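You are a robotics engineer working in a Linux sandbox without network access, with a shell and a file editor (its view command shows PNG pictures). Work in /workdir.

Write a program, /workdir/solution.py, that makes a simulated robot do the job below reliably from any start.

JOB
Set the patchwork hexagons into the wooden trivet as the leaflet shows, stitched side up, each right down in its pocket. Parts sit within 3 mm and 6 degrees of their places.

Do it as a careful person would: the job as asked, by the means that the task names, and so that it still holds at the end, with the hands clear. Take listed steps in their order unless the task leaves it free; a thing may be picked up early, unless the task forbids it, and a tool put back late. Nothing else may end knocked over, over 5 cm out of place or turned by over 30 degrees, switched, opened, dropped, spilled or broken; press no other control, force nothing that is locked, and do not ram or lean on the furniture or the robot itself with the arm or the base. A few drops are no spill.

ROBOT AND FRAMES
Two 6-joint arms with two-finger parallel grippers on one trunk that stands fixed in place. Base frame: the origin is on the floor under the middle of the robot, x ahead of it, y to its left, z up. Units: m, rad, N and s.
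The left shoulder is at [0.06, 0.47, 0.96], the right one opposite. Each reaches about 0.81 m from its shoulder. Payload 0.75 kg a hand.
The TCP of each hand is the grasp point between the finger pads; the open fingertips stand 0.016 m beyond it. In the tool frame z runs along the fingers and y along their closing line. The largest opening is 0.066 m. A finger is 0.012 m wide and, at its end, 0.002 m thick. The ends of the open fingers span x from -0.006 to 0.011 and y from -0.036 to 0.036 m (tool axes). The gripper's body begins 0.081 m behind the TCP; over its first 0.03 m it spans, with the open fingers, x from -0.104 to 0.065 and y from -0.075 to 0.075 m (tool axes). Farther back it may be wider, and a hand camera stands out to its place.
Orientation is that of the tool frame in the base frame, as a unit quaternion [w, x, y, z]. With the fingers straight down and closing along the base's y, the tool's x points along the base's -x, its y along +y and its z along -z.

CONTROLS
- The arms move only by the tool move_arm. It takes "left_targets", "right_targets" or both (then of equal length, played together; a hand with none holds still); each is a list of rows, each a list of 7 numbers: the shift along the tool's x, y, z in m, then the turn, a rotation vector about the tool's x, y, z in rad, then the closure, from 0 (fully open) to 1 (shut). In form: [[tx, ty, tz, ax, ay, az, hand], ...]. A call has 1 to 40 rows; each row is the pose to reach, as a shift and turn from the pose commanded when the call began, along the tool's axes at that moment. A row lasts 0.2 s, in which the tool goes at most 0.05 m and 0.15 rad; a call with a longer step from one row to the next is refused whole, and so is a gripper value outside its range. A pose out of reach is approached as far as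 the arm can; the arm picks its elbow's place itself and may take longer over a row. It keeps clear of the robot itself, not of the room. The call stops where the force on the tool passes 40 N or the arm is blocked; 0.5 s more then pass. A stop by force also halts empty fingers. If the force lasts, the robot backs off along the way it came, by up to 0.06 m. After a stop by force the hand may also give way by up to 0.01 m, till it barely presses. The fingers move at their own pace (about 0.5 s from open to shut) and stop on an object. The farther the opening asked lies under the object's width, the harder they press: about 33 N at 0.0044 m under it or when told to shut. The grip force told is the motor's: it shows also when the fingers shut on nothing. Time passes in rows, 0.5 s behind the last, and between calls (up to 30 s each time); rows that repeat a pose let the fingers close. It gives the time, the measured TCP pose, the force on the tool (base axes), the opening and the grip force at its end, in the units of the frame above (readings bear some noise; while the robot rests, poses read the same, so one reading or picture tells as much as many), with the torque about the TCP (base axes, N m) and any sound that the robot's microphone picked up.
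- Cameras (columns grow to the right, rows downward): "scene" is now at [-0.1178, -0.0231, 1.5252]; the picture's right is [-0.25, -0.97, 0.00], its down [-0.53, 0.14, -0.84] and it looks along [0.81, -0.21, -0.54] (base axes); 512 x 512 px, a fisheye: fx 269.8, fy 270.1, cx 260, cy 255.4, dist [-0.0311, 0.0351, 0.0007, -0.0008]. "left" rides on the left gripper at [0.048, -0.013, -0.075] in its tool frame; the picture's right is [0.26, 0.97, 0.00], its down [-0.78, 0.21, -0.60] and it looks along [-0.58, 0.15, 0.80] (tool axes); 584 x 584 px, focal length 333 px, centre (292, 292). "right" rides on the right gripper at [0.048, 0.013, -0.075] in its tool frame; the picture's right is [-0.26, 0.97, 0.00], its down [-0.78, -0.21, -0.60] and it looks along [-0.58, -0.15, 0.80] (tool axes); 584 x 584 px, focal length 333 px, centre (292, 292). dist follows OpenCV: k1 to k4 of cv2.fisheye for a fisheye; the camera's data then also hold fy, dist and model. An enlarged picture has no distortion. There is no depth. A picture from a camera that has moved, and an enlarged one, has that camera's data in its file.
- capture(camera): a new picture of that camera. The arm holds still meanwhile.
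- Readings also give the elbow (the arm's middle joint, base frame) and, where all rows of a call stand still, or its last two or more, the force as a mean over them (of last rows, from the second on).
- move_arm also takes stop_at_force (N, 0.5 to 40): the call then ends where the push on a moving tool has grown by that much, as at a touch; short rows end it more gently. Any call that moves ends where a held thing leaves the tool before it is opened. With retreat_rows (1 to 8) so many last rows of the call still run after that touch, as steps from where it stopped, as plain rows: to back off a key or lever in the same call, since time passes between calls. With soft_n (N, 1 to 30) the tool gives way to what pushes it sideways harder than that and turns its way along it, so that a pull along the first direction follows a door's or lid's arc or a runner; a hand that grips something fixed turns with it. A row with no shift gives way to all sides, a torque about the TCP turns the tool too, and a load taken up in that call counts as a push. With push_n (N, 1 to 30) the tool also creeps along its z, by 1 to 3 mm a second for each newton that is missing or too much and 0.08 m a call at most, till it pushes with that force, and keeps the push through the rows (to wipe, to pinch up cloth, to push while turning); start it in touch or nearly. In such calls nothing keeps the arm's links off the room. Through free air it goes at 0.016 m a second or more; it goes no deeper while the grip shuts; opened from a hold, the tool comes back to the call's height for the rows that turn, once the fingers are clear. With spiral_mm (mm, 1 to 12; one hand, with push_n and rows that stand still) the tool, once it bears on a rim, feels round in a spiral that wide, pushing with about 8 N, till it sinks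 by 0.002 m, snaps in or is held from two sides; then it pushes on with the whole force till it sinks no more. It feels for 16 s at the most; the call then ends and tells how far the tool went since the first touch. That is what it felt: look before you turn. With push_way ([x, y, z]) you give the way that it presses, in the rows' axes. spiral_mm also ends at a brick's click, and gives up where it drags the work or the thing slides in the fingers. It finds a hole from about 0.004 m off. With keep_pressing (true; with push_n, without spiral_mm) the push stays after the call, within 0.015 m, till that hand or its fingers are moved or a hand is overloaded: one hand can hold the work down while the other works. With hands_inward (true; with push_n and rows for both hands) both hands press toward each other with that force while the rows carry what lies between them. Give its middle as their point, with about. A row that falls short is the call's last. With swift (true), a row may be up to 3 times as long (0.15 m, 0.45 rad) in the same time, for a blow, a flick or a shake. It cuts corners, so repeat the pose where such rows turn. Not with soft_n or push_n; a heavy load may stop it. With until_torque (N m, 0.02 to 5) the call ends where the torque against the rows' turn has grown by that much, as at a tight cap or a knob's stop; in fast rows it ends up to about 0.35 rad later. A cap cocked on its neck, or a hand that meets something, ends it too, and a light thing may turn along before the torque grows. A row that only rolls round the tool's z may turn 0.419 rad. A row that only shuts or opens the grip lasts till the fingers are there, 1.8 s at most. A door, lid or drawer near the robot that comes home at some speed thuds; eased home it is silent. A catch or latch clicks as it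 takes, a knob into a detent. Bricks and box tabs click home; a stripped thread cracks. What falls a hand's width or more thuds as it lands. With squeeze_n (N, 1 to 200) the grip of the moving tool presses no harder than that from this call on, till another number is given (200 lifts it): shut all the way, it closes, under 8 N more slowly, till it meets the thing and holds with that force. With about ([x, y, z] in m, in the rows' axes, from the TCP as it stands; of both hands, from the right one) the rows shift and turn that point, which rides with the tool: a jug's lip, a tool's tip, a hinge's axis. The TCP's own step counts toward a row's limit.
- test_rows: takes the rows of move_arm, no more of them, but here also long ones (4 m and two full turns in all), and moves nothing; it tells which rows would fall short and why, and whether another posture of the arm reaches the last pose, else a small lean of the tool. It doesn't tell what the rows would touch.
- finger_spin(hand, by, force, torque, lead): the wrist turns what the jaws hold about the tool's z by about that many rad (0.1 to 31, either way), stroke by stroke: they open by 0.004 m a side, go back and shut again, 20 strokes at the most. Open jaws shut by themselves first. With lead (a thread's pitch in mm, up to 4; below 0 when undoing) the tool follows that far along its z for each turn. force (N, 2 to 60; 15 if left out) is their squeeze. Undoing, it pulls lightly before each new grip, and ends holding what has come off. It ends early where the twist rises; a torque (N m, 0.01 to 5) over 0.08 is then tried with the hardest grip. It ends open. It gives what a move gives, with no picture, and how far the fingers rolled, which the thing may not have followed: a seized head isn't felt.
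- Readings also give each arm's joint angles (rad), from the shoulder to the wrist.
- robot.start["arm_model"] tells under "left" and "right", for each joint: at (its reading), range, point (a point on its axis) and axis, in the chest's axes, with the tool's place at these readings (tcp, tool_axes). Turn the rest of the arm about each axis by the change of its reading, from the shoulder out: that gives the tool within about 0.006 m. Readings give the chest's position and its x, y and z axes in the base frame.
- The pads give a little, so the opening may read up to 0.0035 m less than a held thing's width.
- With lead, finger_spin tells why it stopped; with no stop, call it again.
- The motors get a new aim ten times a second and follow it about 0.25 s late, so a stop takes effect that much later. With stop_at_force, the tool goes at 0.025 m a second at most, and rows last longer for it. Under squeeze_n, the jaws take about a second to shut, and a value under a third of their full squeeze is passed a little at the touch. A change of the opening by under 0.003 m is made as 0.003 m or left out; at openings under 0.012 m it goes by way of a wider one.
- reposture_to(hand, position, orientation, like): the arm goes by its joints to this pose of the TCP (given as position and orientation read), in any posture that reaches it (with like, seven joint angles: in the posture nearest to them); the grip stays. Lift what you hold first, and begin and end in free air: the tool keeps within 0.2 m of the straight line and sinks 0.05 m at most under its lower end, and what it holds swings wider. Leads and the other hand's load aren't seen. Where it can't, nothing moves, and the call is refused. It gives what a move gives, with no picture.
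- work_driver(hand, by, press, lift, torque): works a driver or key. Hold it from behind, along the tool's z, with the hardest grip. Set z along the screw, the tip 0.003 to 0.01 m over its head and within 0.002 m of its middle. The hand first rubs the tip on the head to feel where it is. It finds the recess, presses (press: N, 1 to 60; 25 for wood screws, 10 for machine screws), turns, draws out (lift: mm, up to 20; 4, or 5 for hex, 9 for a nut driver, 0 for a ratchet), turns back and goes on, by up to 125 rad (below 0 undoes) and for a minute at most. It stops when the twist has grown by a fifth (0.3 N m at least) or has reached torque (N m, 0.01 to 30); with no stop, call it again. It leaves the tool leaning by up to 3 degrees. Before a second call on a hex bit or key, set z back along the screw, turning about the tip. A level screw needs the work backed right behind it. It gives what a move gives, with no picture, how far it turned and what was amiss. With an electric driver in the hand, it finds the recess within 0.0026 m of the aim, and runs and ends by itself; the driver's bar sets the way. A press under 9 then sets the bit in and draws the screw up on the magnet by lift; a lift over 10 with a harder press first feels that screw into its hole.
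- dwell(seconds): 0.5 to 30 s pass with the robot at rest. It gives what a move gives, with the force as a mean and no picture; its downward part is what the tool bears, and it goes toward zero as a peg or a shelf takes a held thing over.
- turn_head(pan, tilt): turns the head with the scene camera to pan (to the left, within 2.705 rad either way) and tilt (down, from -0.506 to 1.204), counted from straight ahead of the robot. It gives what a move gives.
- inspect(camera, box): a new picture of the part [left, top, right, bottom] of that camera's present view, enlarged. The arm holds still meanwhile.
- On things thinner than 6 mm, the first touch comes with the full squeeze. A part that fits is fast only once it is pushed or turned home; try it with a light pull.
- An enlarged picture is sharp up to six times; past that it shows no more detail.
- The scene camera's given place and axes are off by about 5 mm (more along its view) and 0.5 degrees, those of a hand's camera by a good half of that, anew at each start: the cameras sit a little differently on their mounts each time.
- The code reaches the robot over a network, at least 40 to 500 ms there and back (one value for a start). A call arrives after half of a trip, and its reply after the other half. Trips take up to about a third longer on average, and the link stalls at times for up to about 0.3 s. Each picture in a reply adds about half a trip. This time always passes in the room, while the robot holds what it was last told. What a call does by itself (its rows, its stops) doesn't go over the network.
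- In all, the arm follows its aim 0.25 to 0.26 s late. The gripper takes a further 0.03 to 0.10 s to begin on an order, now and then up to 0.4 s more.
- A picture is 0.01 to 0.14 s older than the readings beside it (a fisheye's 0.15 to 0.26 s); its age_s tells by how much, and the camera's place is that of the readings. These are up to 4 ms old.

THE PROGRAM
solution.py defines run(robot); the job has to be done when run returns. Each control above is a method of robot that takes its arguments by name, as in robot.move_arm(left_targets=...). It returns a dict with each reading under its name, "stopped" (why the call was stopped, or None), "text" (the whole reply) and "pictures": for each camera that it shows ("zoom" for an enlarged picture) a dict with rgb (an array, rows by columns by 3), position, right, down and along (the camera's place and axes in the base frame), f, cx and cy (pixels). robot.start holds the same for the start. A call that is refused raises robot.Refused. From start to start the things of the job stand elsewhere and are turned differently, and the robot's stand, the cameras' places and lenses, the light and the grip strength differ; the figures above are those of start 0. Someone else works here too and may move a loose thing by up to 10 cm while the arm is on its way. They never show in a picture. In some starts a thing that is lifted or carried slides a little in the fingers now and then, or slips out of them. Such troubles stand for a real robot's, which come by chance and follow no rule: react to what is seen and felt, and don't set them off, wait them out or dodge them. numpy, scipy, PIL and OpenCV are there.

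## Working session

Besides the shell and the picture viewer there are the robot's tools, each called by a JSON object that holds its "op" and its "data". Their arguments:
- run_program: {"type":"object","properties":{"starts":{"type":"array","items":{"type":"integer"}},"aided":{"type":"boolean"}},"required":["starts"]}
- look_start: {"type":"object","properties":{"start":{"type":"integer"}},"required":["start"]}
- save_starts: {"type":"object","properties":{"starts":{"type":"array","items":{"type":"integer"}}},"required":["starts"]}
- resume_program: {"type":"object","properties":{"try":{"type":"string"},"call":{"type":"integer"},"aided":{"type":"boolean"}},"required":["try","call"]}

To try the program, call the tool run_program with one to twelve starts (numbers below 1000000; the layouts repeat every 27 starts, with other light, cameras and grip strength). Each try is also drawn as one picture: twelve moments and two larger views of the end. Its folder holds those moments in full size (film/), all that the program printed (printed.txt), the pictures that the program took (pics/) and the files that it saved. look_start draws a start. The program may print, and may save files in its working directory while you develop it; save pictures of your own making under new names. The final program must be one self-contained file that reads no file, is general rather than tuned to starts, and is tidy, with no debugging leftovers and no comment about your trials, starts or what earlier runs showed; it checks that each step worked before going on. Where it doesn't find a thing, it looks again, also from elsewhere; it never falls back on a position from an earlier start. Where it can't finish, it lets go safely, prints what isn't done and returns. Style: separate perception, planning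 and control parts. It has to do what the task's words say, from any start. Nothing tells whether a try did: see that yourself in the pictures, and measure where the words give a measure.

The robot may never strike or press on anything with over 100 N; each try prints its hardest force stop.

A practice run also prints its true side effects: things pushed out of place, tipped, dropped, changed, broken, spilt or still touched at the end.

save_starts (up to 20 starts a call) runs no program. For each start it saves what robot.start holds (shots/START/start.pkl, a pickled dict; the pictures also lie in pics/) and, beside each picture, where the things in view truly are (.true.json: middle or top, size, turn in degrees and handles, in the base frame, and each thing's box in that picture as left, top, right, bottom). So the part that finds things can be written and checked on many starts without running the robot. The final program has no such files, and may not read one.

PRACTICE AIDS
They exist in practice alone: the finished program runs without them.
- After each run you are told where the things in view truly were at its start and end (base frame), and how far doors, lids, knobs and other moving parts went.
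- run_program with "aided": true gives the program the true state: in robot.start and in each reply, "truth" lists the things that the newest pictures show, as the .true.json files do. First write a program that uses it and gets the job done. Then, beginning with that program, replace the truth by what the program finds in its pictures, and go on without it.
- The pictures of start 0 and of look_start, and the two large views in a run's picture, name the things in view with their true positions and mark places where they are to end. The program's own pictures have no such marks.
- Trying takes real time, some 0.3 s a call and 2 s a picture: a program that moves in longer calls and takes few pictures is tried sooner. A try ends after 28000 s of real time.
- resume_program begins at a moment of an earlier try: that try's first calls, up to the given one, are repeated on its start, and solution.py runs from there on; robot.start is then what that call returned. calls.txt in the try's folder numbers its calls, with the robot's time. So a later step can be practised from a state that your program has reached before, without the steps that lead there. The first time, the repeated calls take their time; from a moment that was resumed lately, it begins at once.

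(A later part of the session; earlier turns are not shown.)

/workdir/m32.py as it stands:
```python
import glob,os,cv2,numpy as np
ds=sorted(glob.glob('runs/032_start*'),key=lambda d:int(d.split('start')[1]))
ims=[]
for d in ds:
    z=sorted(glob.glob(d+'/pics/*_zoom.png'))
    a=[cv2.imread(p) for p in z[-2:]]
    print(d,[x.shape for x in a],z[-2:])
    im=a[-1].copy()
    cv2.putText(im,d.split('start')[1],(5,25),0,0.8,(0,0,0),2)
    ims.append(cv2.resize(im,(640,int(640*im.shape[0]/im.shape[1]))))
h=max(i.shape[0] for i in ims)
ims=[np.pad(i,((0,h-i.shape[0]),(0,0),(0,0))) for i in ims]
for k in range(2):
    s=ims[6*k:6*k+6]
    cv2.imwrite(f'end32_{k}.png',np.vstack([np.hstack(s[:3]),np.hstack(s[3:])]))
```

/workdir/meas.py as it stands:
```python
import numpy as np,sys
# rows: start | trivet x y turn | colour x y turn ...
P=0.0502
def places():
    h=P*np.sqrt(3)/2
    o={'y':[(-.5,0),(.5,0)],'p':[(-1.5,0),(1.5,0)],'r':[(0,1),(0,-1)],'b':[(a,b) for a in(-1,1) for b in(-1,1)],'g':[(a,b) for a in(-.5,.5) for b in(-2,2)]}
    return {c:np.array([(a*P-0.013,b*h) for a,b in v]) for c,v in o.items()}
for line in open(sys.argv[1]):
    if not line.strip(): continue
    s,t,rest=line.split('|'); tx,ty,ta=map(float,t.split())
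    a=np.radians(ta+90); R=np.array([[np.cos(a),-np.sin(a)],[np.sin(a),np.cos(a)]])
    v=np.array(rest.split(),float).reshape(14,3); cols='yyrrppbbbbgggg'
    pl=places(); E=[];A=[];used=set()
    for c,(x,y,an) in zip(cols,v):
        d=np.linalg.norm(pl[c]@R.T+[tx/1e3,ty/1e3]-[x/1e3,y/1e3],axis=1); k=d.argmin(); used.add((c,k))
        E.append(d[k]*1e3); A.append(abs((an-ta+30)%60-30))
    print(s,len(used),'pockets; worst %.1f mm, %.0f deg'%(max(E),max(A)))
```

{"op": "run_program", "data": {"starts": [928209,144457,711279,212322,547640,347514,418031,208177,856250,515297,602140,262500]}}

```text
start 928209: the program ran to its end; ended at 595 s after 344 calls; force stops 0; side effects: none; picture: runs/044_start928209/film.png
truly, at the start (base frame, m): trivet base middle [0.47, 0.15, 0.756], turned -90.0 degrees; yellow hexagon middle [0.504, 0.337, 0.756], turned 118.0 degrees; yellow hexagon middle [0.587, 0.337, 0.756], turned 105.0 degrees; red hexagon middle [0.462, -0.122, 0.756], turned 123.0 degrees; red hexagon middle [0.611, -0.038, 0.756], turned 58.0 degrees; pink hexagon middle [0.559, -0.159, 0.756], turned 11.0 degrees; pink hexagon middle [0.42, 0.337, 0.756], turned 103.0 degrees; blue hexagon middle [0.545, 0.414, 0.756], turned 164.0 degrees; blue hexagon middle [0.284, -0.036, 0.755], turned 71.0 degrees; blue hexagon middle [0.337, 0.337, 0.756], turned 136.0 degrees; blue hexagon middle [0.42, -0.037, 0.756], turned 100.0 degrees; green hexagon middle [0.462, 0.422, 0.756], turned 138.0 degrees; green hexagon middle [0.434, -0.252, 0.749], turned -144.0 degrees; green hexagon middle [0.368, 0.441, 0.756], turned -178.0 degrees; green hexagon middle [0.504, -0.037, 0.756], turned 98.0 degrees; trivet parts board middle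 [0.462, 0.15, 0.744], turned -90.0 degrees
truly, at the end (base frame, m): trivet base middle [0.472, 0.151, 0.756], turned -89.0 degrees; yellow hexagon middle [0.483, 0.151, 0.766], turned 91.0 degrees; yellow hexagon middle [0.434, 0.15, 0.766], turned 91.0 degrees; red hexagon middle [0.458, 0.194, 0.766], turned 90.0 degrees; red hexagon middle [0.459, 0.108, 0.766], turned 91.0 degrees; pink hexagon middle [0.383, 0.15, 0.766], turned 90.0 degrees; pink hexagon middle [0.533, 0.151, 0.766], turned 91.0 degrees; blue hexagon middle [0.509, 0.107, 0.766], turned 151.0 degrees; blue hexagon middle [0.508, 0.194, 0.766], turned 91.0 degrees; blue hexagon middle [0.408, 0.194, 0.766], turned 150.0 degrees; blue hexagon middle [0.409, 0.107, 0.766], turned 91.0 degrees; green hexagon middle [0.483, 0.237, 0.766], turned 91.0 degrees; green hexagon middle [0.435, 0.063, 0.766], turned -90.0 degrees; green hexagon middle [0.432, 0.237, 0.766], turned 151.0 degrees; green hexagon middle [0.484, 0.064, 0.766], turned 91.0 degrees; red napkin middle [0.595, 0.574, 0.762], its own corners [[0.506, 0.659, 0.759], [0.505, 0.494, 0.744], [0.674, 0.493, 0.771], [0.67, 0.659, 0.779]], 42% lying open
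Done: all hexagons sit in their pockets.

start 144457: the program ran to its end; ended at 499 s after 309 calls; force stops 0; side effects: none; picture: runs/044_start144457/film.png
truly, at the start (base frame, m): trivet base middle [0.52, 0.05, 0.756], turned -90.0 degrees; yellow hexagon middle [0.554, 0.237, 0.756], turned 118.0 degrees; yellow hexagon middle [0.637, 0.237, 0.756], turned 105.0 degrees; red hexagon middle [0.512, -0.222, 0.756], turned 123.0 degrees; red hexagon middle [0.637, -0.137, 0.756], turned 124.0 degrees; pink hexagon middle [0.595, -0.222, 0.756], turned 91.0 degrees; pink hexagon middle [0.47, 0.237, 0.756], turned 103.0 degrees; blue hexagon middle [0.603, 0.334, 0.756], turned 54.0 degrees; blue hexagon middle [0.337, -0.098, 0.755], turned -80.0 degrees; blue hexagon middle [0.371, 0.224, 0.756], turned 139.0 degrees; blue hexagon middle [0.47, -0.137, 0.756], turned 100.0 degrees; green hexagon middle [0.508, 0.377, 0.755], turned -77.0 degrees; green hexagon middle [0.408, -0.239, 0.756], turned 154.0 degrees; green hexagon middle [0.429, 0.322, 0.756], turned 127.0 degrees; green hexagon middle [0.554, -0.137, 0.756], turned 98.0 degrees; trivet parts board middle [0.512, 0.05, 0.744], turned -90.0 degrees
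truly, at the end (base frame, m): trivet base middle [0.524, 0.049, 0.756], turned -90.0 degrees; yellow hexagon middle [0.535, 0.05, 0.766], turned 90.0 degrees; yellow hexagon middle [0.485, 0.049, 0.766], turned 90.0 degrees; red hexagon middle [0.511, 0.006, 0.766], turned 150.0 degrees; red hexagon middle [0.511, 0.092, 0.766], turned 150.0 degrees; pink hexagon middle [0.435, 0.049, 0.766], turned 150.0 degrees; pink hexagon middle [0.586, 0.05, 0.766], turned 30.0 degrees; blue hexagon middle [0.56, 0.093, 0.766], turned 30.0 degrees; blue hexagon middle [0.46, 0.092, 0.766], turned -30.0 degrees; blue hexagon middle [0.56, 0.006, 0.766], turned 91.0 degrees; blue hexagon middle [0.461, 0.006, 0.766], turned 90.0 degrees; green hexagon middle [0.535, 0.136, 0.766], turned -150.0 degrees; green hexagon middle [0.486, -0.037, 0.766], turned 150.0 degrees; green hexagon middle [0.485, 0.136, 0.766], turned 150.0 degrees; green hexagon middle [0.536, -0.037, 0.766], turned 90.0 degrees; red napkin middle [0.645, 0.474, 0.762], its own corners [[0.556, 0.559, 0.759], [0.555, 0.394, 0.744], [0.724, 0.394, 0.771], [0.72, 0.559, 0.779]], 42% lying open
Done: all hexagons sit in their pockets.

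start 711279: the program ran to its end; ended at 517 s after 342 calls; force stops 0; side effects: none; picture: runs/044_start711279/film.png
truly, at the start (base frame, m): trivet base middle [0.47, 0.1, 0.756], turned -90.0 degrees; yellow hexagon middle [0.504, 0.287, 0.756], turned 118.0 degrees; yellow hexagon middle [0.62, 0.315, 0.756], turned -99.0 degrees; red hexagon middle [0.462, -0.172, 0.756], turned 123.0 degrees; red hexagon middle [0.587, -0.087, 0.756], turned 124.0 degrees; pink hexagon middle [0.536, -0.196, 0.756], turned 89.0 degrees; pink hexagon middle [0.42, 0.287, 0.756], turned 103.0 degrees; blue hexagon middle [0.551, 0.389, 0.756], turned 107.0 degrees; blue hexagon middle [0.308, -0.093, 0.756], turned -147.0 degrees; blue hexagon middle [0.3, 0.283, 0.756], turned -39.0 degrees; blue hexagon middle [0.424, -0.072, 0.756], turned -117.0 degrees; green hexagon middle [0.457, 0.412, 0.756], turned -14.0 degrees; green hexagon middle [0.365, -0.2, 0.756], turned 101.0 degrees; green hexagon middle [0.328, 0.381, 0.756], turned 133.0 degrees; green hexagon middle [0.504, -0.087, 0.756], turned 98.0 degrees; trivet parts board middle [0.462, 0.1, 0.744], turned -90.0 degrees
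truly, at the end (base frame, m): trivet base middle [0.472, 0.101, 0.756], turned -90.0 degrees; yellow hexagon middle [0.434, 0.101, 0.766], turned 90.0 degrees; yellow hexagon middle [0.484, 0.101, 0.766], turned -150.0 degrees; red hexagon middle [0.46, 0.144, 0.766], turned 149.0 degrees; red hexagon middle [0.459, 0.058, 0.766], turned 149.0 degrees; pink hexagon middle [0.384, 0.102, 0.766], turned 149.0 degrees; pink hexagon middle [0.534, 0.1, 0.766], turned 89.0 degrees; blue hexagon middle [0.509, 0.057, 0.766], turned 89.0 degrees; blue hexagon middle [0.509, 0.144, 0.766], turned -150.0 degrees; blue hexagon middle [0.409, 0.145, 0.766], turned -31.0 degrees; blue hexagon middle [0.408, 0.059, 0.766], turned -150.0 degrees; green hexagon middle [0.485, 0.187, 0.766], turned -30.0 degrees; green hexagon middle [0.433, 0.015, 0.766], turned 89.0 degrees; green hexagon middle [0.434, 0.188, 0.766], turned 90.0 degrees; green hexagon middle [0.484, 0.015, 0.766], turned 89.0 degrees; red napkin middle [0.595, 0.524, 0.762], its own corners [[0.506, 0.609, 0.759], [0.505, 0.444, 0.744], [0.674, 0.443, 0.771], [0.67, 0.609, 0.779]], 42% lying open
Done: all hexagons sit in their pockets.

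start 212322: the program ran to its end; ended at 448 s after 319 calls; force stops 1, the hardest at 40 N; side effects: none; picture: runs/044_start212322/film.png
truly, at the start (base frame, m): trivet base middle [0.52, 0.0, 0.756], turned -90.0 degrees; yellow hexagon middle [0.554, 0.187, 0.756], turned 118.0 degrees; yellow hexagon middle [0.665, 0.179, 0.756], turned -6.0 degrees; red hexagon middle [0.512, -0.272, 0.756], turned 123.0 degrees; red hexagon middle [0.648, -0.173, 0.756], turned 10.0 degrees; pink hexagon middle [0.602, -0.29, 0.756], turned -162.0 degrees; pink hexagon middle [0.47, 0.187, 0.756], turned 103.0 degrees; blue hexagon middle [0.595, 0.272, 0.756], turned 107.0 degrees; blue hexagon middle [0.387, -0.187, 0.756], turned 145.0 degrees; blue hexagon middle [0.387, 0.187, 0.756], turned 136.0 degrees; blue hexagon middle [0.47, -0.187, 0.756], turned 100.0 degrees; green hexagon middle [0.52, 0.293, 0.756], turned -167.0 degrees; green hexagon middle [0.435, -0.325, 0.755], turned -105.0 degrees; green hexagon middle [0.419, 0.313, 0.756], turned 110.0 degrees; green hexagon middle [0.554, -0.187, 0.756], turned 98.0 degrees; trivet parts board middle [0.512, 0.0, 0.744], turned -90.0 degrees
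truly, at the end (base frame, m): trivet base middle [0.521, 0.001, 0.756], turned -91.0 degrees; yellow hexagon middle [0.483, 0.001, 0.766], turned 30.0 degrees; yellow hexagon middle [0.533, 0.001, 0.766], turned -31.0 degrees; red hexagon middle [0.508, -0.042, 0.766], turned 149.0 degrees; red hexagon middle [0.509, 0.044, 0.766], turned 29.0 degrees; pink hexagon middle [0.433, 0.002, 0.766], turned -151.0 degrees; pink hexagon middle [0.583, 0.0, 0.766], turned 29.0 degrees; blue hexagon middle [0.459, 0.045, 0.766], turned 89.0 degrees; blue hexagon middle [0.558, -0.043, 0.766], turned 149.0 degrees; blue hexagon middle [0.559, 0.044, 0.766], turned 149.0 degrees; blue hexagon middle [0.457, -0.042, 0.766], turned 89.0 degrees; green hexagon middle [0.535, 0.087, 0.766], turned 149.0 degrees; green hexagon middle [0.482, -0.086, 0.766], turned -91.0 degrees; green hexagon middle [0.484, 0.088, 0.766], turned 89.0 degrees; green hexagon middle [0.532, -0.086, 0.766], turned 89.0 degrees
Done: all hexagons sit in their pockets.

start 547640: the program ran to its end; ended at 531 s after 328 calls; force stops 0; side effects: none; picture: runs/044_start547640/film.png
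truly, at the start (base frame, m): trivet base middle [0.522, 0.036, 0.756], turned -89.0 degrees; yellow hexagon middle [0.539, 0.221, 0.756], turned -3.0 degrees; yellow hexagon middle [0.635, 0.225, 0.756], turned 106.0 degrees; red hexagon middle [0.519, -0.236, 0.756], turned 124.0 degrees; red hexagon middle [0.642, -0.149, 0.756], turned 125.0 degrees; pink hexagon middle [0.606, -0.286, 0.756], turned -158.0 degrees; pink hexagon middle [0.468, 0.222, 0.756], turned 104.0 degrees; blue hexagon middle [0.592, 0.309, 0.756], turned 108.0 degrees; blue hexagon middle [0.386, -0.177, 0.756], turned 51.0 degrees; blue hexagon middle [0.385, 0.22, 0.756], turned 137.0 degrees; blue hexagon middle [0.491, -0.132, 0.756], turned 83.0 degrees; green hexagon middle [0.509, 0.308, 0.756], turned 139.0 degrees; green hexagon middle [0.418, -0.266, 0.756], turned 172.0 degrees; green hexagon middle [0.426, 0.306, 0.756], turned 128.0 degrees; green hexagon middle [0.559, -0.151, 0.756], turned 99.0 degrees; trivet parts board middle [0.514, 0.036, 0.744], turned -89.0 degrees
truly, at the end (base frame, m): trivet base middle [0.525, 0.034, 0.756], turned -88.0 degrees; yellow hexagon middle [0.537, 0.034, 0.766], turned -27.0 degrees; yellow hexagon middle [0.487, 0.033, 0.766], turned 92.0 degrees; red hexagon middle [0.513, -0.009, 0.766], turned 152.0 degrees; red hexagon middle [0.511, 0.077, 0.766], turned 152.0 degrees; pink hexagon middle [0.437, 0.032, 0.766], turned -88.0 degrees; pink hexagon middle [0.587, 0.036, 0.766], turned 31.0 degrees; blue hexagon middle [0.561, 0.079, 0.766], turned 92.0 degrees; blue hexagon middle [0.461, 0.076, 0.766], turned 92.0 degrees; blue hexagon middle [0.563, -0.008, 0.766], turned 92.0 degrees; blue hexagon middle [0.463,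 -0.011, 0.766], turned 92.0 degrees; green hexagon middle [0.535, 0.121, 0.766], turned 152.0 degrees; green hexagon middle [0.54, -0.052, 0.766], turned 152.0 degrees; green hexagon middle [0.484, 0.12, 0.766], turned 152.0 degrees; green hexagon middle [0.489, -0.054, 0.766], turned 92.0 degrees; red napkin middle [0.645, 0.474, 0.762], its own corners [[0.556, 0.559, 0.759], [0.555, 0.394, 0.744], [0.724, 0.393, 0.771], [0.72, 0.559, 0.779]], 42% lying open
Done: all hexagons sit in their pockets.

start 347514: the program ran to its end; ended at 631 s after 391 calls; force stops 0; side effects: none; picture: runs/044_start347514/film.png
truly, at the start (base frame, m): trivet base middle [0.57, 0.05, 0.756], turned -90.0 degrees; yellow hexagon middle [0.604, 0.237, 0.756], turned 118.0 degrees; yellow hexagon middle [0.717, 0.229, 0.756], turned -139.0 degrees; red hexagon middle [0.562, -0.222, 0.756], turned 123.0 degrees; red hexagon middle [0.687, -0.137, 0.756], turned 124.0 degrees; pink hexagon middle [0.672, -0.288, 0.753], turned 46.0 degrees; pink hexagon middle [0.52, 0.237, 0.756], turned 103.0 degrees; blue hexagon middle [0.645, 0.322, 0.756], turned 107.0 degrees; blue hexagon middle [0.429, -0.134, 0.756], turned -45.0 degrees; blue hexagon middle [0.437, 0.237, 0.756], turned 136.0 degrees; blue hexagon middle [0.52, -0.137, 0.756], turned 100.0 degrees; green hexagon middle [0.562, 0.322, 0.756], turned 138.0 degrees; green hexagon middle [0.479, -0.222, 0.756], turned 98.0 degrees; green hexagon middle [0.483, 0.342, 0.756], turned 11.0 degrees; green hexagon middle [0.604, -0.137, 0.756], turned 98.0 degrees; trivet parts board middle [0.562, 0.05, 0.744], turned -90.0 degrees
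truly, at the end (base frame, m): trivet base middle [0.573, 0.05, 0.756], turned -90.0 degrees; yellow hexagon middle [0.535, 0.05, 0.766], turned 90.0 degrees; yellow hexagon middle [0.584, 0.05, 0.766], turned -150.0 degrees; red hexagon middle [0.56, 0.007, 0.766], turned -150.0 degrees; red hexagon middle [0.56, 0.093, 0.766], turned 150.0 degrees; pink hexagon middle [0.485, 0.05, 0.766], turned 90.0 degrees; pink hexagon middle [0.634, 0.051, 0.766], turned 30.0 degrees; blue hexagon middle [0.509, 0.093, 0.766], turned 90.0 degrees; blue hexagon middle [0.61, 0.007, 0.766], turned -30.0 degrees; blue hexagon middle [0.609, 0.094, 0.766], turned 90.0 degrees; blue hexagon middle [0.51, 0.006, 0.766], turned 150.0 degrees; green hexagon middle [0.534, 0.137, 0.766], turned 150.0 degrees; green hexagon middle [0.535, -0.036, 0.766], turned 90.0 degrees; green hexagon middle [0.584, 0.137, 0.766], turned -30.0 degrees; green hexagon middle [0.585, -0.037, 0.766], turned 150.0 degrees
Done: all hexagons sit in their pockets.

start 418031: the program ran to its end; ended at 557 s after 333 calls; force stops 0; side effects: none; picture: runs/044_start418031/film.png
truly, at the start (base frame, m): trivet base middle [0.52, 0.1, 0.756], turned -90.0 degrees; yellow hexagon middle [0.554, 0.287, 0.756], turned 118.0 degrees; yellow hexagon middle [0.637, 0.287, 0.756], turned 105.0 degrees; red hexagon middle [0.512, -0.172, 0.756], turned 123.0 degrees; red hexagon middle [0.637, -0.087, 0.756], turned 124.0 degrees; pink hexagon middle [0.541, -0.326, 0.749], turned -64.0 degrees; pink hexagon middle [0.47, 0.287, 0.756], turned 103.0 degrees; blue hexagon middle [0.595, 0.372, 0.756], turned 107.0 degrees; blue hexagon middle [0.338, -0.081, 0.756], turned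 87.0 degrees; blue hexagon middle [0.367, 0.269, 0.756], turned 163.0 degrees; blue hexagon middle [0.47, -0.087, 0.756], turned 100.0 degrees; green hexagon middle [0.512, 0.372, 0.756], turned 138.0 degrees; green hexagon middle [0.422, -0.217, 0.756], turned -118.0 degrees; green hexagon middle [0.429, 0.372, 0.756], turned 127.0 degrees; green hexagon middle [0.554, -0.087, 0.756], turned 98.0 degrees; trivet parts board middle [0.512, 0.1, 0.744], turned -90.0 degrees
truly, at the end (base frame, m): trivet base middle [0.523, 0.099, 0.756], turned -92.0 degrees; yellow hexagon middle [0.535, 0.099, 0.766], turned 88.0 degrees; yellow hexagon middle [0.485, 0.1, 0.766], turned 88.0 degrees; red hexagon middle [0.512, 0.143, 0.766], turned 148.0 degrees; red hexagon middle [0.509, 0.057, 0.766], turned 148.0 degrees; pink hexagon middle [0.435, 0.102, 0.766], turned 28.0 degrees; pink hexagon middle [0.585, 0.097, 0.766], turned 28.0 degrees; blue hexagon middle [0.561, 0.141, 0.766], turned 88.0 degrees; blue hexagon middle [0.559, 0.055, 0.766], turned 148.0 degrees; blue hexagon middle [0.461, 0.144, 0.766], turned 148.0 degrees; blue hexagon middle [0.459, 0.057, 0.766], turned 148.0 degrees; green hexagon middle [0.538, 0.185, 0.766], turned 88.0 degrees; green hexagon middle [0.533, 0.012, 0.766], turned -91.0 degrees; green hexagon middle [0.487, 0.187, 0.766], turned 88.0 degrees; green hexagon middle [0.482, 0.014, 0.766], turned 88.0 degrees; red napkin middle [0.645, 0.524, 0.762], its own corners [[0.556, 0.609, 0.759], [0.555, 0.444, 0.744], [0.724, 0.443, 0.771], [0.72, 0.609, 0.779]], 42% lying open
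Done: all hexagons sit in their pockets.

start 208177: the program ran to its end; ended at 483 s after 305 calls; force stops 0; side effects: none; picture: runs/044_start208177/film.png
truly, at the start (base frame, m): trivet base middle [0.52, 0.05, 0.756], turned -90.0 degrees; yellow hexagon middle [0.554, 0.237, 0.756], turned 118.0 degrees; yellow hexagon middle [0.637, 0.237, 0.756], turned 105.0 degrees; red hexagon middle [0.512, -0.222, 0.756], turned 123.0 degrees; red hexagon middle [0.637, -0.137, 0.756], turned 124.0 degrees; pink hexagon middle [0.595, -0.222, 0.756], turned 91.0 degrees; pink hexagon middle [0.47, 0.237, 0.756], turned 103.0 degrees; blue hexagon middle [0.603, 0.334, 0.756], turned 54.0 degrees; blue hexagon middle [0.337, -0.098, 0.755], turned -80.0 degrees; blue hexagon middle [0.371, 0.224, 0.756], turned 139.0 degrees; blue hexagon middle [0.47, -0.137, 0.756], turned 100.0 degrees; green hexagon middle [0.508, 0.377, 0.755], turned -77.0 degrees; green hexagon middle [0.408, -0.239, 0.756], turned 154.0 degrees; green hexagon middle [0.429, 0.322, 0.756], turned 127.0 degrees; green hexagon middle [0.554, -0.137, 0.756], turned 98.0 degrees; trivet parts board middle [0.512, 0.05, 0.744], turned -90.0 degrees
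truly, at the end (base frame, m): trivet base middle [0.525, 0.049, 0.756], turned -90.0 degrees; yellow hexagon middle [0.536, 0.049, 0.766], turned 90.0 degrees; yellow hexagon middle [0.486, 0.049, 0.766], turned 90.0 degrees; red hexagon middle [0.511, 0.006, 0.766], turned 150.0 degrees; red hexagon middle [0.512, 0.092, 0.766], turned 150.0 degrees; pink hexagon middle [0.436, 0.049, 0.766], turned 150.0 degrees; pink hexagon middle [0.587, 0.049, 0.766], turned 30.0 degrees; blue hexagon middle [0.562, 0.092, 0.766], turned 30.0 degrees; blue hexagon middle [0.462, 0.093, 0.766], turned -30.0 degrees; blue hexagon middle [0.561, 0.005, 0.766], turned 90.0 degrees; blue hexagon middle [0.462, 0.006, 0.766], turned 90.0 degrees; green hexagon middle [0.537, 0.136, 0.766], turned -90.0 degrees; green hexagon middle [0.486, -0.038, 0.766], turned -150.0 degrees; green hexagon middle [0.487, 0.136, 0.766], turned 150.0 degrees; green hexagon middle [0.536, -0.038, 0.766], turned 90.0 degrees; red napkin middle [0.646, 0.474, 0.762], its own corners [[0.557, 0.559, 0.759], [0.557, 0.392, 0.744], [0.726, 0.393, 0.771], [0.721, 0.559, 0.779]], 42% lying open
Done: all hexagons sit in their pockets.

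start 856250: the program ran to its end; ended at 439 s after 310 calls; force stops 0; side effects: none; picture: runs/044_start856250/film.png
truly, at the start (base frame, m): trivet base middle [0.522, 0.036, 0.756], turned -89.0 degrees; yellow hexagon middle [0.539, 0.221, 0.756], turned -3.0 degrees; yellow hexagon middle [0.635, 0.225, 0.756], turned 106.0 degrees; red hexagon middle [0.519, -0.236, 0.756], turned 124.0 degrees; red hexagon middle [0.642, -0.149, 0.756], turned 125.0 degrees; pink hexagon middle [0.606, -0.286, 0.756], turned -158.0 degrees; pink hexagon middle [0.468, 0.222, 0.756], turned 104.0 degrees; blue hexagon middle [0.592, 0.309, 0.756], turned 108.0 degrees; blue hexagon middle [0.386, -0.177, 0.756], turned 51.0 degrees; blue hexagon middle [0.385, 0.22, 0.756], turned 137.0 degrees; blue hexagon middle [0.491, -0.132, 0.756], turned 83.0 degrees; green hexagon middle [0.509, 0.308, 0.756], turned 139.0 degrees; green hexagon middle [0.418, -0.266, 0.756], turned 172.0 degrees; green hexagon middle [0.426, 0.306, 0.756], turned 128.0 degrees; green hexagon middle [0.559, -0.151, 0.756], turned 99.0 degrees; trivet parts board middle [0.514, 0.036, 0.744], turned -89.0 degrees
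truly, at the end (base frame, m): trivet base middle [0.528, 0.034, 0.756], turned -88.0 degrees; yellow hexagon middle [0.539, 0.035, 0.766], turned -28.0 degrees; yellow hexagon middle [0.49, 0.033, 0.766], turned 92.0 degrees; red hexagon middle [0.513, 0.077, 0.766], turned -148.0 degrees; red hexagon middle [0.516, -0.009, 0.766], turned 152.0 degrees; pink hexagon middle [0.439, 0.032, 0.766], turned -89.0 degrees; pink hexagon middle [0.589, 0.036, 0.766], turned 32.0 degrees; blue hexagon middle [0.563, 0.079, 0.766], turned 92.0 degrees; blue hexagon middle [0.566, -0.008, 0.766], turned 92.0 degrees; blue hexagon middle [0.463, 0.076, 0.766], turned 152.0 degrees; blue hexagon middle [0.465, -0.011, 0.766], turned 92.0 degrees; green hexagon middle [0.537, 0.121, 0.766], turned 151.0 degrees; green hexagon middle [0.492, -0.054, 0.766], turned 152.0 degrees; green hexagon middle [0.487, 0.12, 0.766], turned 151.0 degrees; green hexagon middle [0.542, -0.052, 0.766], turned 92.0 degrees; red napkin middle [0.645, 0.474, 0.762], its own corners [[0.556, 0.559, 0.759], [0.555, 0.394, 0.744], [0.724, 0.393, 0.771], [0.72, 0.559, 0.779]], 42% lying open
Done: all hexagons sit in their pockets.

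start 515297: the program ran to its end; ended at 516 s after 328 calls; force stops 0; side effects: none; picture: runs/044_start515297/film.png
truly, at the start (base frame, m): trivet base middle [0.519, 0.046, 0.756], turned -90.0 degrees; yellow hexagon middle [0.553, 0.233, 0.756], turned 118.0 degrees; yellow hexagon middle [0.636, 0.233, 0.756], turned 105.0 degrees; red hexagon middle [0.51, -0.226, 0.756], turned 122.0 degrees; red hexagon middle [0.635, -0.141, 0.756], turned 124.0 degrees; pink hexagon middle [0.593, -0.226, 0.756], turned 91.0 degrees; pink hexagon middle [0.444, 0.224, 0.756], turned -174.0 degrees; blue hexagon middle [0.594, 0.318, 0.756], turned 107.0 degrees; blue hexagon middle [0.33, -0.072, 0.754], turned -113.0 degrees; blue hexagon middle [0.356, 0.221, 0.756], turned -115.0 degrees; blue hexagon middle [0.468, -0.141, 0.756], turned 99.0 degrees; green hexagon middle [0.511, 0.318, 0.756], turned 138.0 degrees; green hexagon middle [0.413, -0.246, 0.756], turned 124.0 degrees; green hexagon middle [0.424, 0.362, 0.756], turned -11.0 degrees; green hexagon middle [0.538, -0.147, 0.756], turned 3.0 degrees; trivet parts board middle [0.511, 0.046, 0.744], turned -90.0 degrees
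truly, at the end (base frame, m): trivet base middle [0.523, 0.047, 0.756], turned -90.0 degrees; yellow hexagon middle [0.534, 0.047, 0.766], turned 90.0 degrees; yellow hexagon middle [0.485, 0.047, 0.766], turned 150.0 degrees; red hexagon middle [0.51, 0.091, 0.766], turned -150.0 degrees; red hexagon middle [0.51, 0.004, 0.766], turned 150.0 degrees; pink hexagon middle [0.435, 0.048, 0.766], turned 150.0 degrees; pink hexagon middle [0.585, 0.047, 0.766], turned 150.0 degrees; blue hexagon middle [0.56, 0.09, 0.766], turned 90.0 degrees; blue hexagon middle [0.459, 0.004, 0.766], turned -90.0 degrees; blue hexagon middle [0.46, 0.091, 0.766], turned -90.0 degrees; blue hexagon middle [0.559, 0.003, 0.766], turned 150.0 degrees; green hexagon middle [0.536, 0.133, 0.766], turned 150.0 degrees; green hexagon middle [0.485, 0.134, 0.766], turned 150.0 degrees; green hexagon middle [0.484, -0.04, 0.766], turned -90.0 degrees; green hexagon middle [0.534, -0.04, 0.766], turned 30.0 degrees; red napkin middle [0.645, 0.474, 0.762], its own corners [[0.556, 0.559, 0.759], [0.555, 0.394, 0.744], [0.724, 0.393, 0.771], [0.72, 0.559, 0.779]], 42% lying open
Done: all hexagons sit in their pockets.

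start 602140: the program ran to its end; ended at 476 s after 336 calls; force stops 0; side effects: none; picture: runs/044_start602140/film.png
truly, at the start (base frame, m): trivet base middle [0.524, 0.084, 0.756], turned -91.0 degrees; yellow hexagon middle [0.56, 0.271, 0.756], turned 117.0 degrees; yellow hexagon middle [0.643, 0.27, 0.756], turned 104.0 degrees; red hexagon middle [0.512, -0.187, 0.756], turned 122.0 degrees; red hexagon middle [0.63, -0.089, 0.756], turned -162.0 degrees; pink hexagon middle [0.582, -0.205, 0.756], turned 89.0 degrees; pink hexagon middle [0.476, 0.272, 0.756], turned 102.0 degrees; blue hexagon middle [0.603, 0.355, 0.756], turned 106.0 degrees; blue hexagon middle [0.388, -0.101, 0.756], turned 144.0 degrees; blue hexagon middle [0.377, 0.292, 0.756], turned -98.0 degrees; blue hexagon middle [0.471, -0.102, 0.756], turned 99.0 degrees; green hexagon middle [0.51, 0.445, 0.749], turned 5.0 degrees; green hexagon middle [0.426, -0.232, 0.756], turned 24.0 degrees; green hexagon middle [0.432, 0.411, 0.755], turned -34.0 degrees; green hexagon middle [0.555, -0.103, 0.756], turned 97.0 degrees; trivet parts board middle [0.516, 0.085, 0.744], turned -91.0 degrees
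truly, at the end (base frame, m): trivet base middle [0.523, 0.085, 0.756], turned -92.0 degrees; yellow hexagon middle [0.535, 0.084, 0.766], turned 89.0 degrees; yellow hexagon middle [0.486, 0.085, 0.766], turned 88.0 degrees; red hexagon middle [0.512, 0.128, 0.766], turned 148.0 degrees; red hexagon middle [0.509, 0.042, 0.766], turned -151.0 degrees; pink hexagon middle [0.436, 0.087, 0.766], turned 149.0 degrees; pink hexagon middle [0.586, 0.083, 0.766], turned 29.0 degrees; blue hexagon middle [0.559, 0.041, 0.766], turned 88.0 degrees; blue hexagon middle [0.562, 0.127, 0.766], turned -152.0 degrees; blue hexagon middle [0.461, 0.13, 0.766], turned -92.0 degrees; blue hexagon middle [0.459, 0.043, 0.766], turned 149.0 degrees; green hexagon middle [0.538, 0.171, 0.766], turned -32.0 degrees; green hexagon middle [0.533, -0.002, 0.766], turned 29.0 degrees; green hexagon middle [0.488, 0.173, 0.766], turned -91.0 degrees; green hexagon middle [0.483, -0.001, 0.766], turned 89.0 degrees; red napkin middle [0.645, 0.524, 0.762], its own corners [[0.556, 0.609, 0.759], [0.555, 0.443, 0.744], [0.724, 0.444, 0.771], [0.72, 0.609, 0.779]], 42% lying open
Done: all hexagons sit in their pockets.

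start 262500: the program ran to its end; ended at 540 s after 342 calls; force stops 0; side effects: none; picture: runs/044_start262500/film.png
truly, at the start (base frame, m): trivet base middle [0.525, 0.102, 0.756], turned -90.0 degrees; yellow hexagon middle [0.56, 0.288, 0.756], turned 118.0 degrees; yellow hexagon middle [0.643, 0.288, 0.756], turned 104.0 degrees; red hexagon middle [0.515, -0.17, 0.756], turned 122.0 degrees; red hexagon middle [0.641, -0.086, 0.756], turned 124.0 degrees; pink hexagon middle [0.601, -0.218, 0.756], turned -118.0 degrees; pink hexagon middle [0.476, 0.289, 0.756], turned 103.0 degrees; blue hexagon middle [0.601, 0.373, 0.756], turned 106.0 degrees; blue hexagon middle [0.39, -0.097, 0.756], turned 111.0 degrees; blue hexagon middle [0.382, 0.285, 0.756], turned 59.0 degrees; blue hexagon middle [0.474, -0.085, 0.756], turned 99.0 degrees; green hexagon middle [0.518, 0.374, 0.756], turned 138.0 degrees; green hexagon middle [0.435, -0.298, 0.749], turned -11.0 degrees; green hexagon middle [0.435, 0.374, 0.756], turned 127.0 degrees; green hexagon middle [0.544, -0.076, 0.756], turned -102.0 degrees; trivet parts board middle [0.517, 0.102, 0.744], turned -90.0 degrees
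truly, at the end (base frame, m): trivet base middle [0.531, 0.101, 0.756], turned -92.0 degrees; yellow hexagon middle [0.542, 0.1, 0.766], turned 88.0 degrees; yellow hexagon middle [0.493, 0.102, 0.766], turned 88.0 degrees; red hexagon middle [0.519, 0.144, 0.766], turned 148.0 degrees; red hexagon middle [0.516, 0.058, 0.766], turned 148.0 degrees; pink hexagon middle [0.443, 0.104, 0.766], turned -92.0 degrees; pink hexagon middle [0.593, 0.098, 0.766], turned 87.0 degrees; blue hexagon middle [0.569, 0.142, 0.766], turned 87.0 degrees; blue hexagon middle [0.469, 0.146, 0.766], turned 88.0 degrees; blue hexagon middle [0.566, 0.055, 0.766], turned 28.0 degrees; blue hexagon middle [0.466, 0.059, 0.766], turned 148.0 degrees; green hexagon middle [0.546, 0.187, 0.766], turned 88.0 degrees; green hexagon middle [0.54, 0.013, 0.766], turned 28.0 degrees; green hexagon middle [0.495, 0.189, 0.766], turned 88.0 degrees; green hexagon middle [0.489, 0.015, 0.766], turned -92.0 degrees; red napkin middle [0.645, 0.524, 0.762], its own corners [[0.556, 0.609, 0.759], [0.555, 0.444, 0.744], [0.724, 0.443, 0.771], [0.72, 0.609, 0.779]], 42% lying open
Done: all hexagons sit in their pockets.
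```

```bash
cd /workdir && sed -e "s/032_start/044_start/; s/end32_/end044_/" m32.py > m044.py && python m044.py >/dev/null; python m41c.py 044; grep -n dwell runs/044_start*/calls.txt
cat > t044.txt <<'E'
928209|472 151 -89|483 151 91 434 150 91 458 194 90 459 108 91 383 150 90 533 151 91 509 107 151 508 194 91 408 194 150 409 107 91 483 237 91 435 63 -90 432 237 151 484 64 91
144457|524 49 -90|535 50 90 485 49 90 511 6 150 511 92 150 435 49 150 586 50 30 560 93 30 460 92 -30 560 6 91 461 6 90 535 136 -150 486 -37 150 485 136 150 536 -37 90
711279|472 101 -90|434 101 90 484 101 -150 460 144 149 459 58 149 384 102 149 534 100 89 509 57 89 509 144 -150 409 145 -31 408 59 -150 485 187 -30 433 15 89 434 188 90 484 15 89
212322|521 1 -91|483 1 30 533 1 -31 508 -42 149 509 44 29 433 2 -151 583 0 29 459 45 89 558 -43 149 559 44 149 457 -42 89 535 87 149 482 -86 -91 484 88 89 532 -86 89
547640|525 34 -88|537 34 -27 487 33 92 513 -9 152 511 77 152 437 32 -88 587 36 31 561 79 92 461 76 92 563 -8 92 463 -11 92 535 121 152 540 -52 152 484 120 152 489 -54 92
347514|573 50 -90|535 50 90 584 50 -150 560 7 -150 560 93 150 485 50 90 634 51 30 509 93 90 610 7 -30 609 94 90 510 6 150 534 137 150 535 -36 90 584 137 -30 585 -37 150
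418031|523 99 -92|535 99 88 485 100 88 512 143 148 509 57 148 435 102 28 585 97 28 561 141 88 559 55 148 461 144 148 459 57 148 538 185 88 533 12 -91 487 187 88 482 14 88
208177|525 49 -90|536 49 90 486 49 90 511 6 150 512 92 150 436 49 150 587 49 30 562 92 30 462 93 -30 561 5 90 462 6 90 537 136 -90 486 -38 -150 487 136 150 536 -38 90
856250|528 34 -88|539 35 -28 490 33 92 513 77 -148 516 -9 152 439 32 -89 589 36 32 563 79 92 566 -8 92 463 76 152 465 -11 92 537 121 151 492 -54 152 487 120 151 542 -52 92
515297|523 47 -90|534 47 90 485 47 150 510 91 -150 510 4 150 435 48 150 585 47 150 560 90 90 459 4 -90 460 91 -90 559 3 150 536 133 150 485 134 150 484 -40 -90 534 -40 30
602140|523 85 -92|535 84 89 486 85 88 512 128 148 509 42 -151 436 87 149 586 83 29 559 41 88 562 127 -152 461 130 -92 459 43 149 538 171 -32 533 -2 29 488 173 -91 483 -1 89
262500|531 101 -92|542 100 88 493 102 88 519 144 148 516 58 148 443 104 -92 593 98 87 569 142 87 469 146 88 566 55 28 466 59 148 546 187 88 540 13 28 495 189 88 489 15 -92
E
python meas.py t044.txt
```

```text
144457 14 extra: []
208177 14 extra: []
212322 13 extra: [(13, 'RcRRcmcmmmcmmcmcmcmcmDmcRII')]
262500 14 extra: [(4, 'RcmcmmmmcmmcmmmmmRII')]
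347514 14 extra: [(2, 'RcRRcmcmmmmcmmmmmcmmcmcmcmmcRII'), (3, 'RcmcmmmmcmmmmmcmmmmmcmmcmcmcmcmmcRII'), (4, 'RcmcmmmcmmmmmcmmmmmcmmcmmmmRII'), (7, 'RcmcmmmmcmmmmmcmmcmcmcmcmcmmcRII'), (10, 'RcmcmmmmcmmmmmcmmcmcmcmmcRII')]
418031 14 extra: [(4, 'RcmcmmmcmmcmmmmRII'), (7, 'RcmcmRII')]
515297 14 extra: [(3, 'RcmcmmmmcmmmmmcmmcmcmcmmcRII'), (14, 'RcmcmmmcmmcmmmmmRII')]
547640 14 extra: [(4, 'RcmcmmmmcmmmmmcmmmmmcmmcmcmcmmcRII')]
602140 14 extra: [(4, 'RcmcmmmcmmcmmmmmRII')]
711279 14 extra: [(4, 'RcmcmmmcmmcmmmmmRII'), (9, 'RcmcmmmcmDmRII')]
856250 14 extra: [(5, 'RcmcmRII')]
928209 14 extra: [(4, 'RcmcmmmcmmmmmcmmcmcmcmcmmcRII'), (9, 'RcRRcRRcmcmmmmcmmcmcmcmmcRII')]
runs/044_start212322/calls.txt:293:293 414.0 s dwell
runs/044_start711279/calls.txt:188:188 287.6 s dwell
928209 14 pockets; worst 1.7 mm, 1 deg
144457 14 pockets; worst 1.5 mm, 1 deg
711279 14 pockets; worst 1.7 mm, 1 deg
212322 14 pockets; worst 1.0 mm, 1 deg
547640 14 pockets; worst 1.1 mm, 1 deg
347514 14 pockets; worst 1.6 mm, 0 deg
418031 14 pockets; worst 1.1 mm, 1 deg
208177 14 pockets; worst 1.3 mm, 0 deg
856250 14 pockets; worst 1.5 mm, 1 deg
515297 14 pockets; worst 1.3 mm, 0 deg
602140 14 pockets; worst 1.7 mm, 1 deg
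262500 14 pockets; worst 1.4 mm, 1 deg
```

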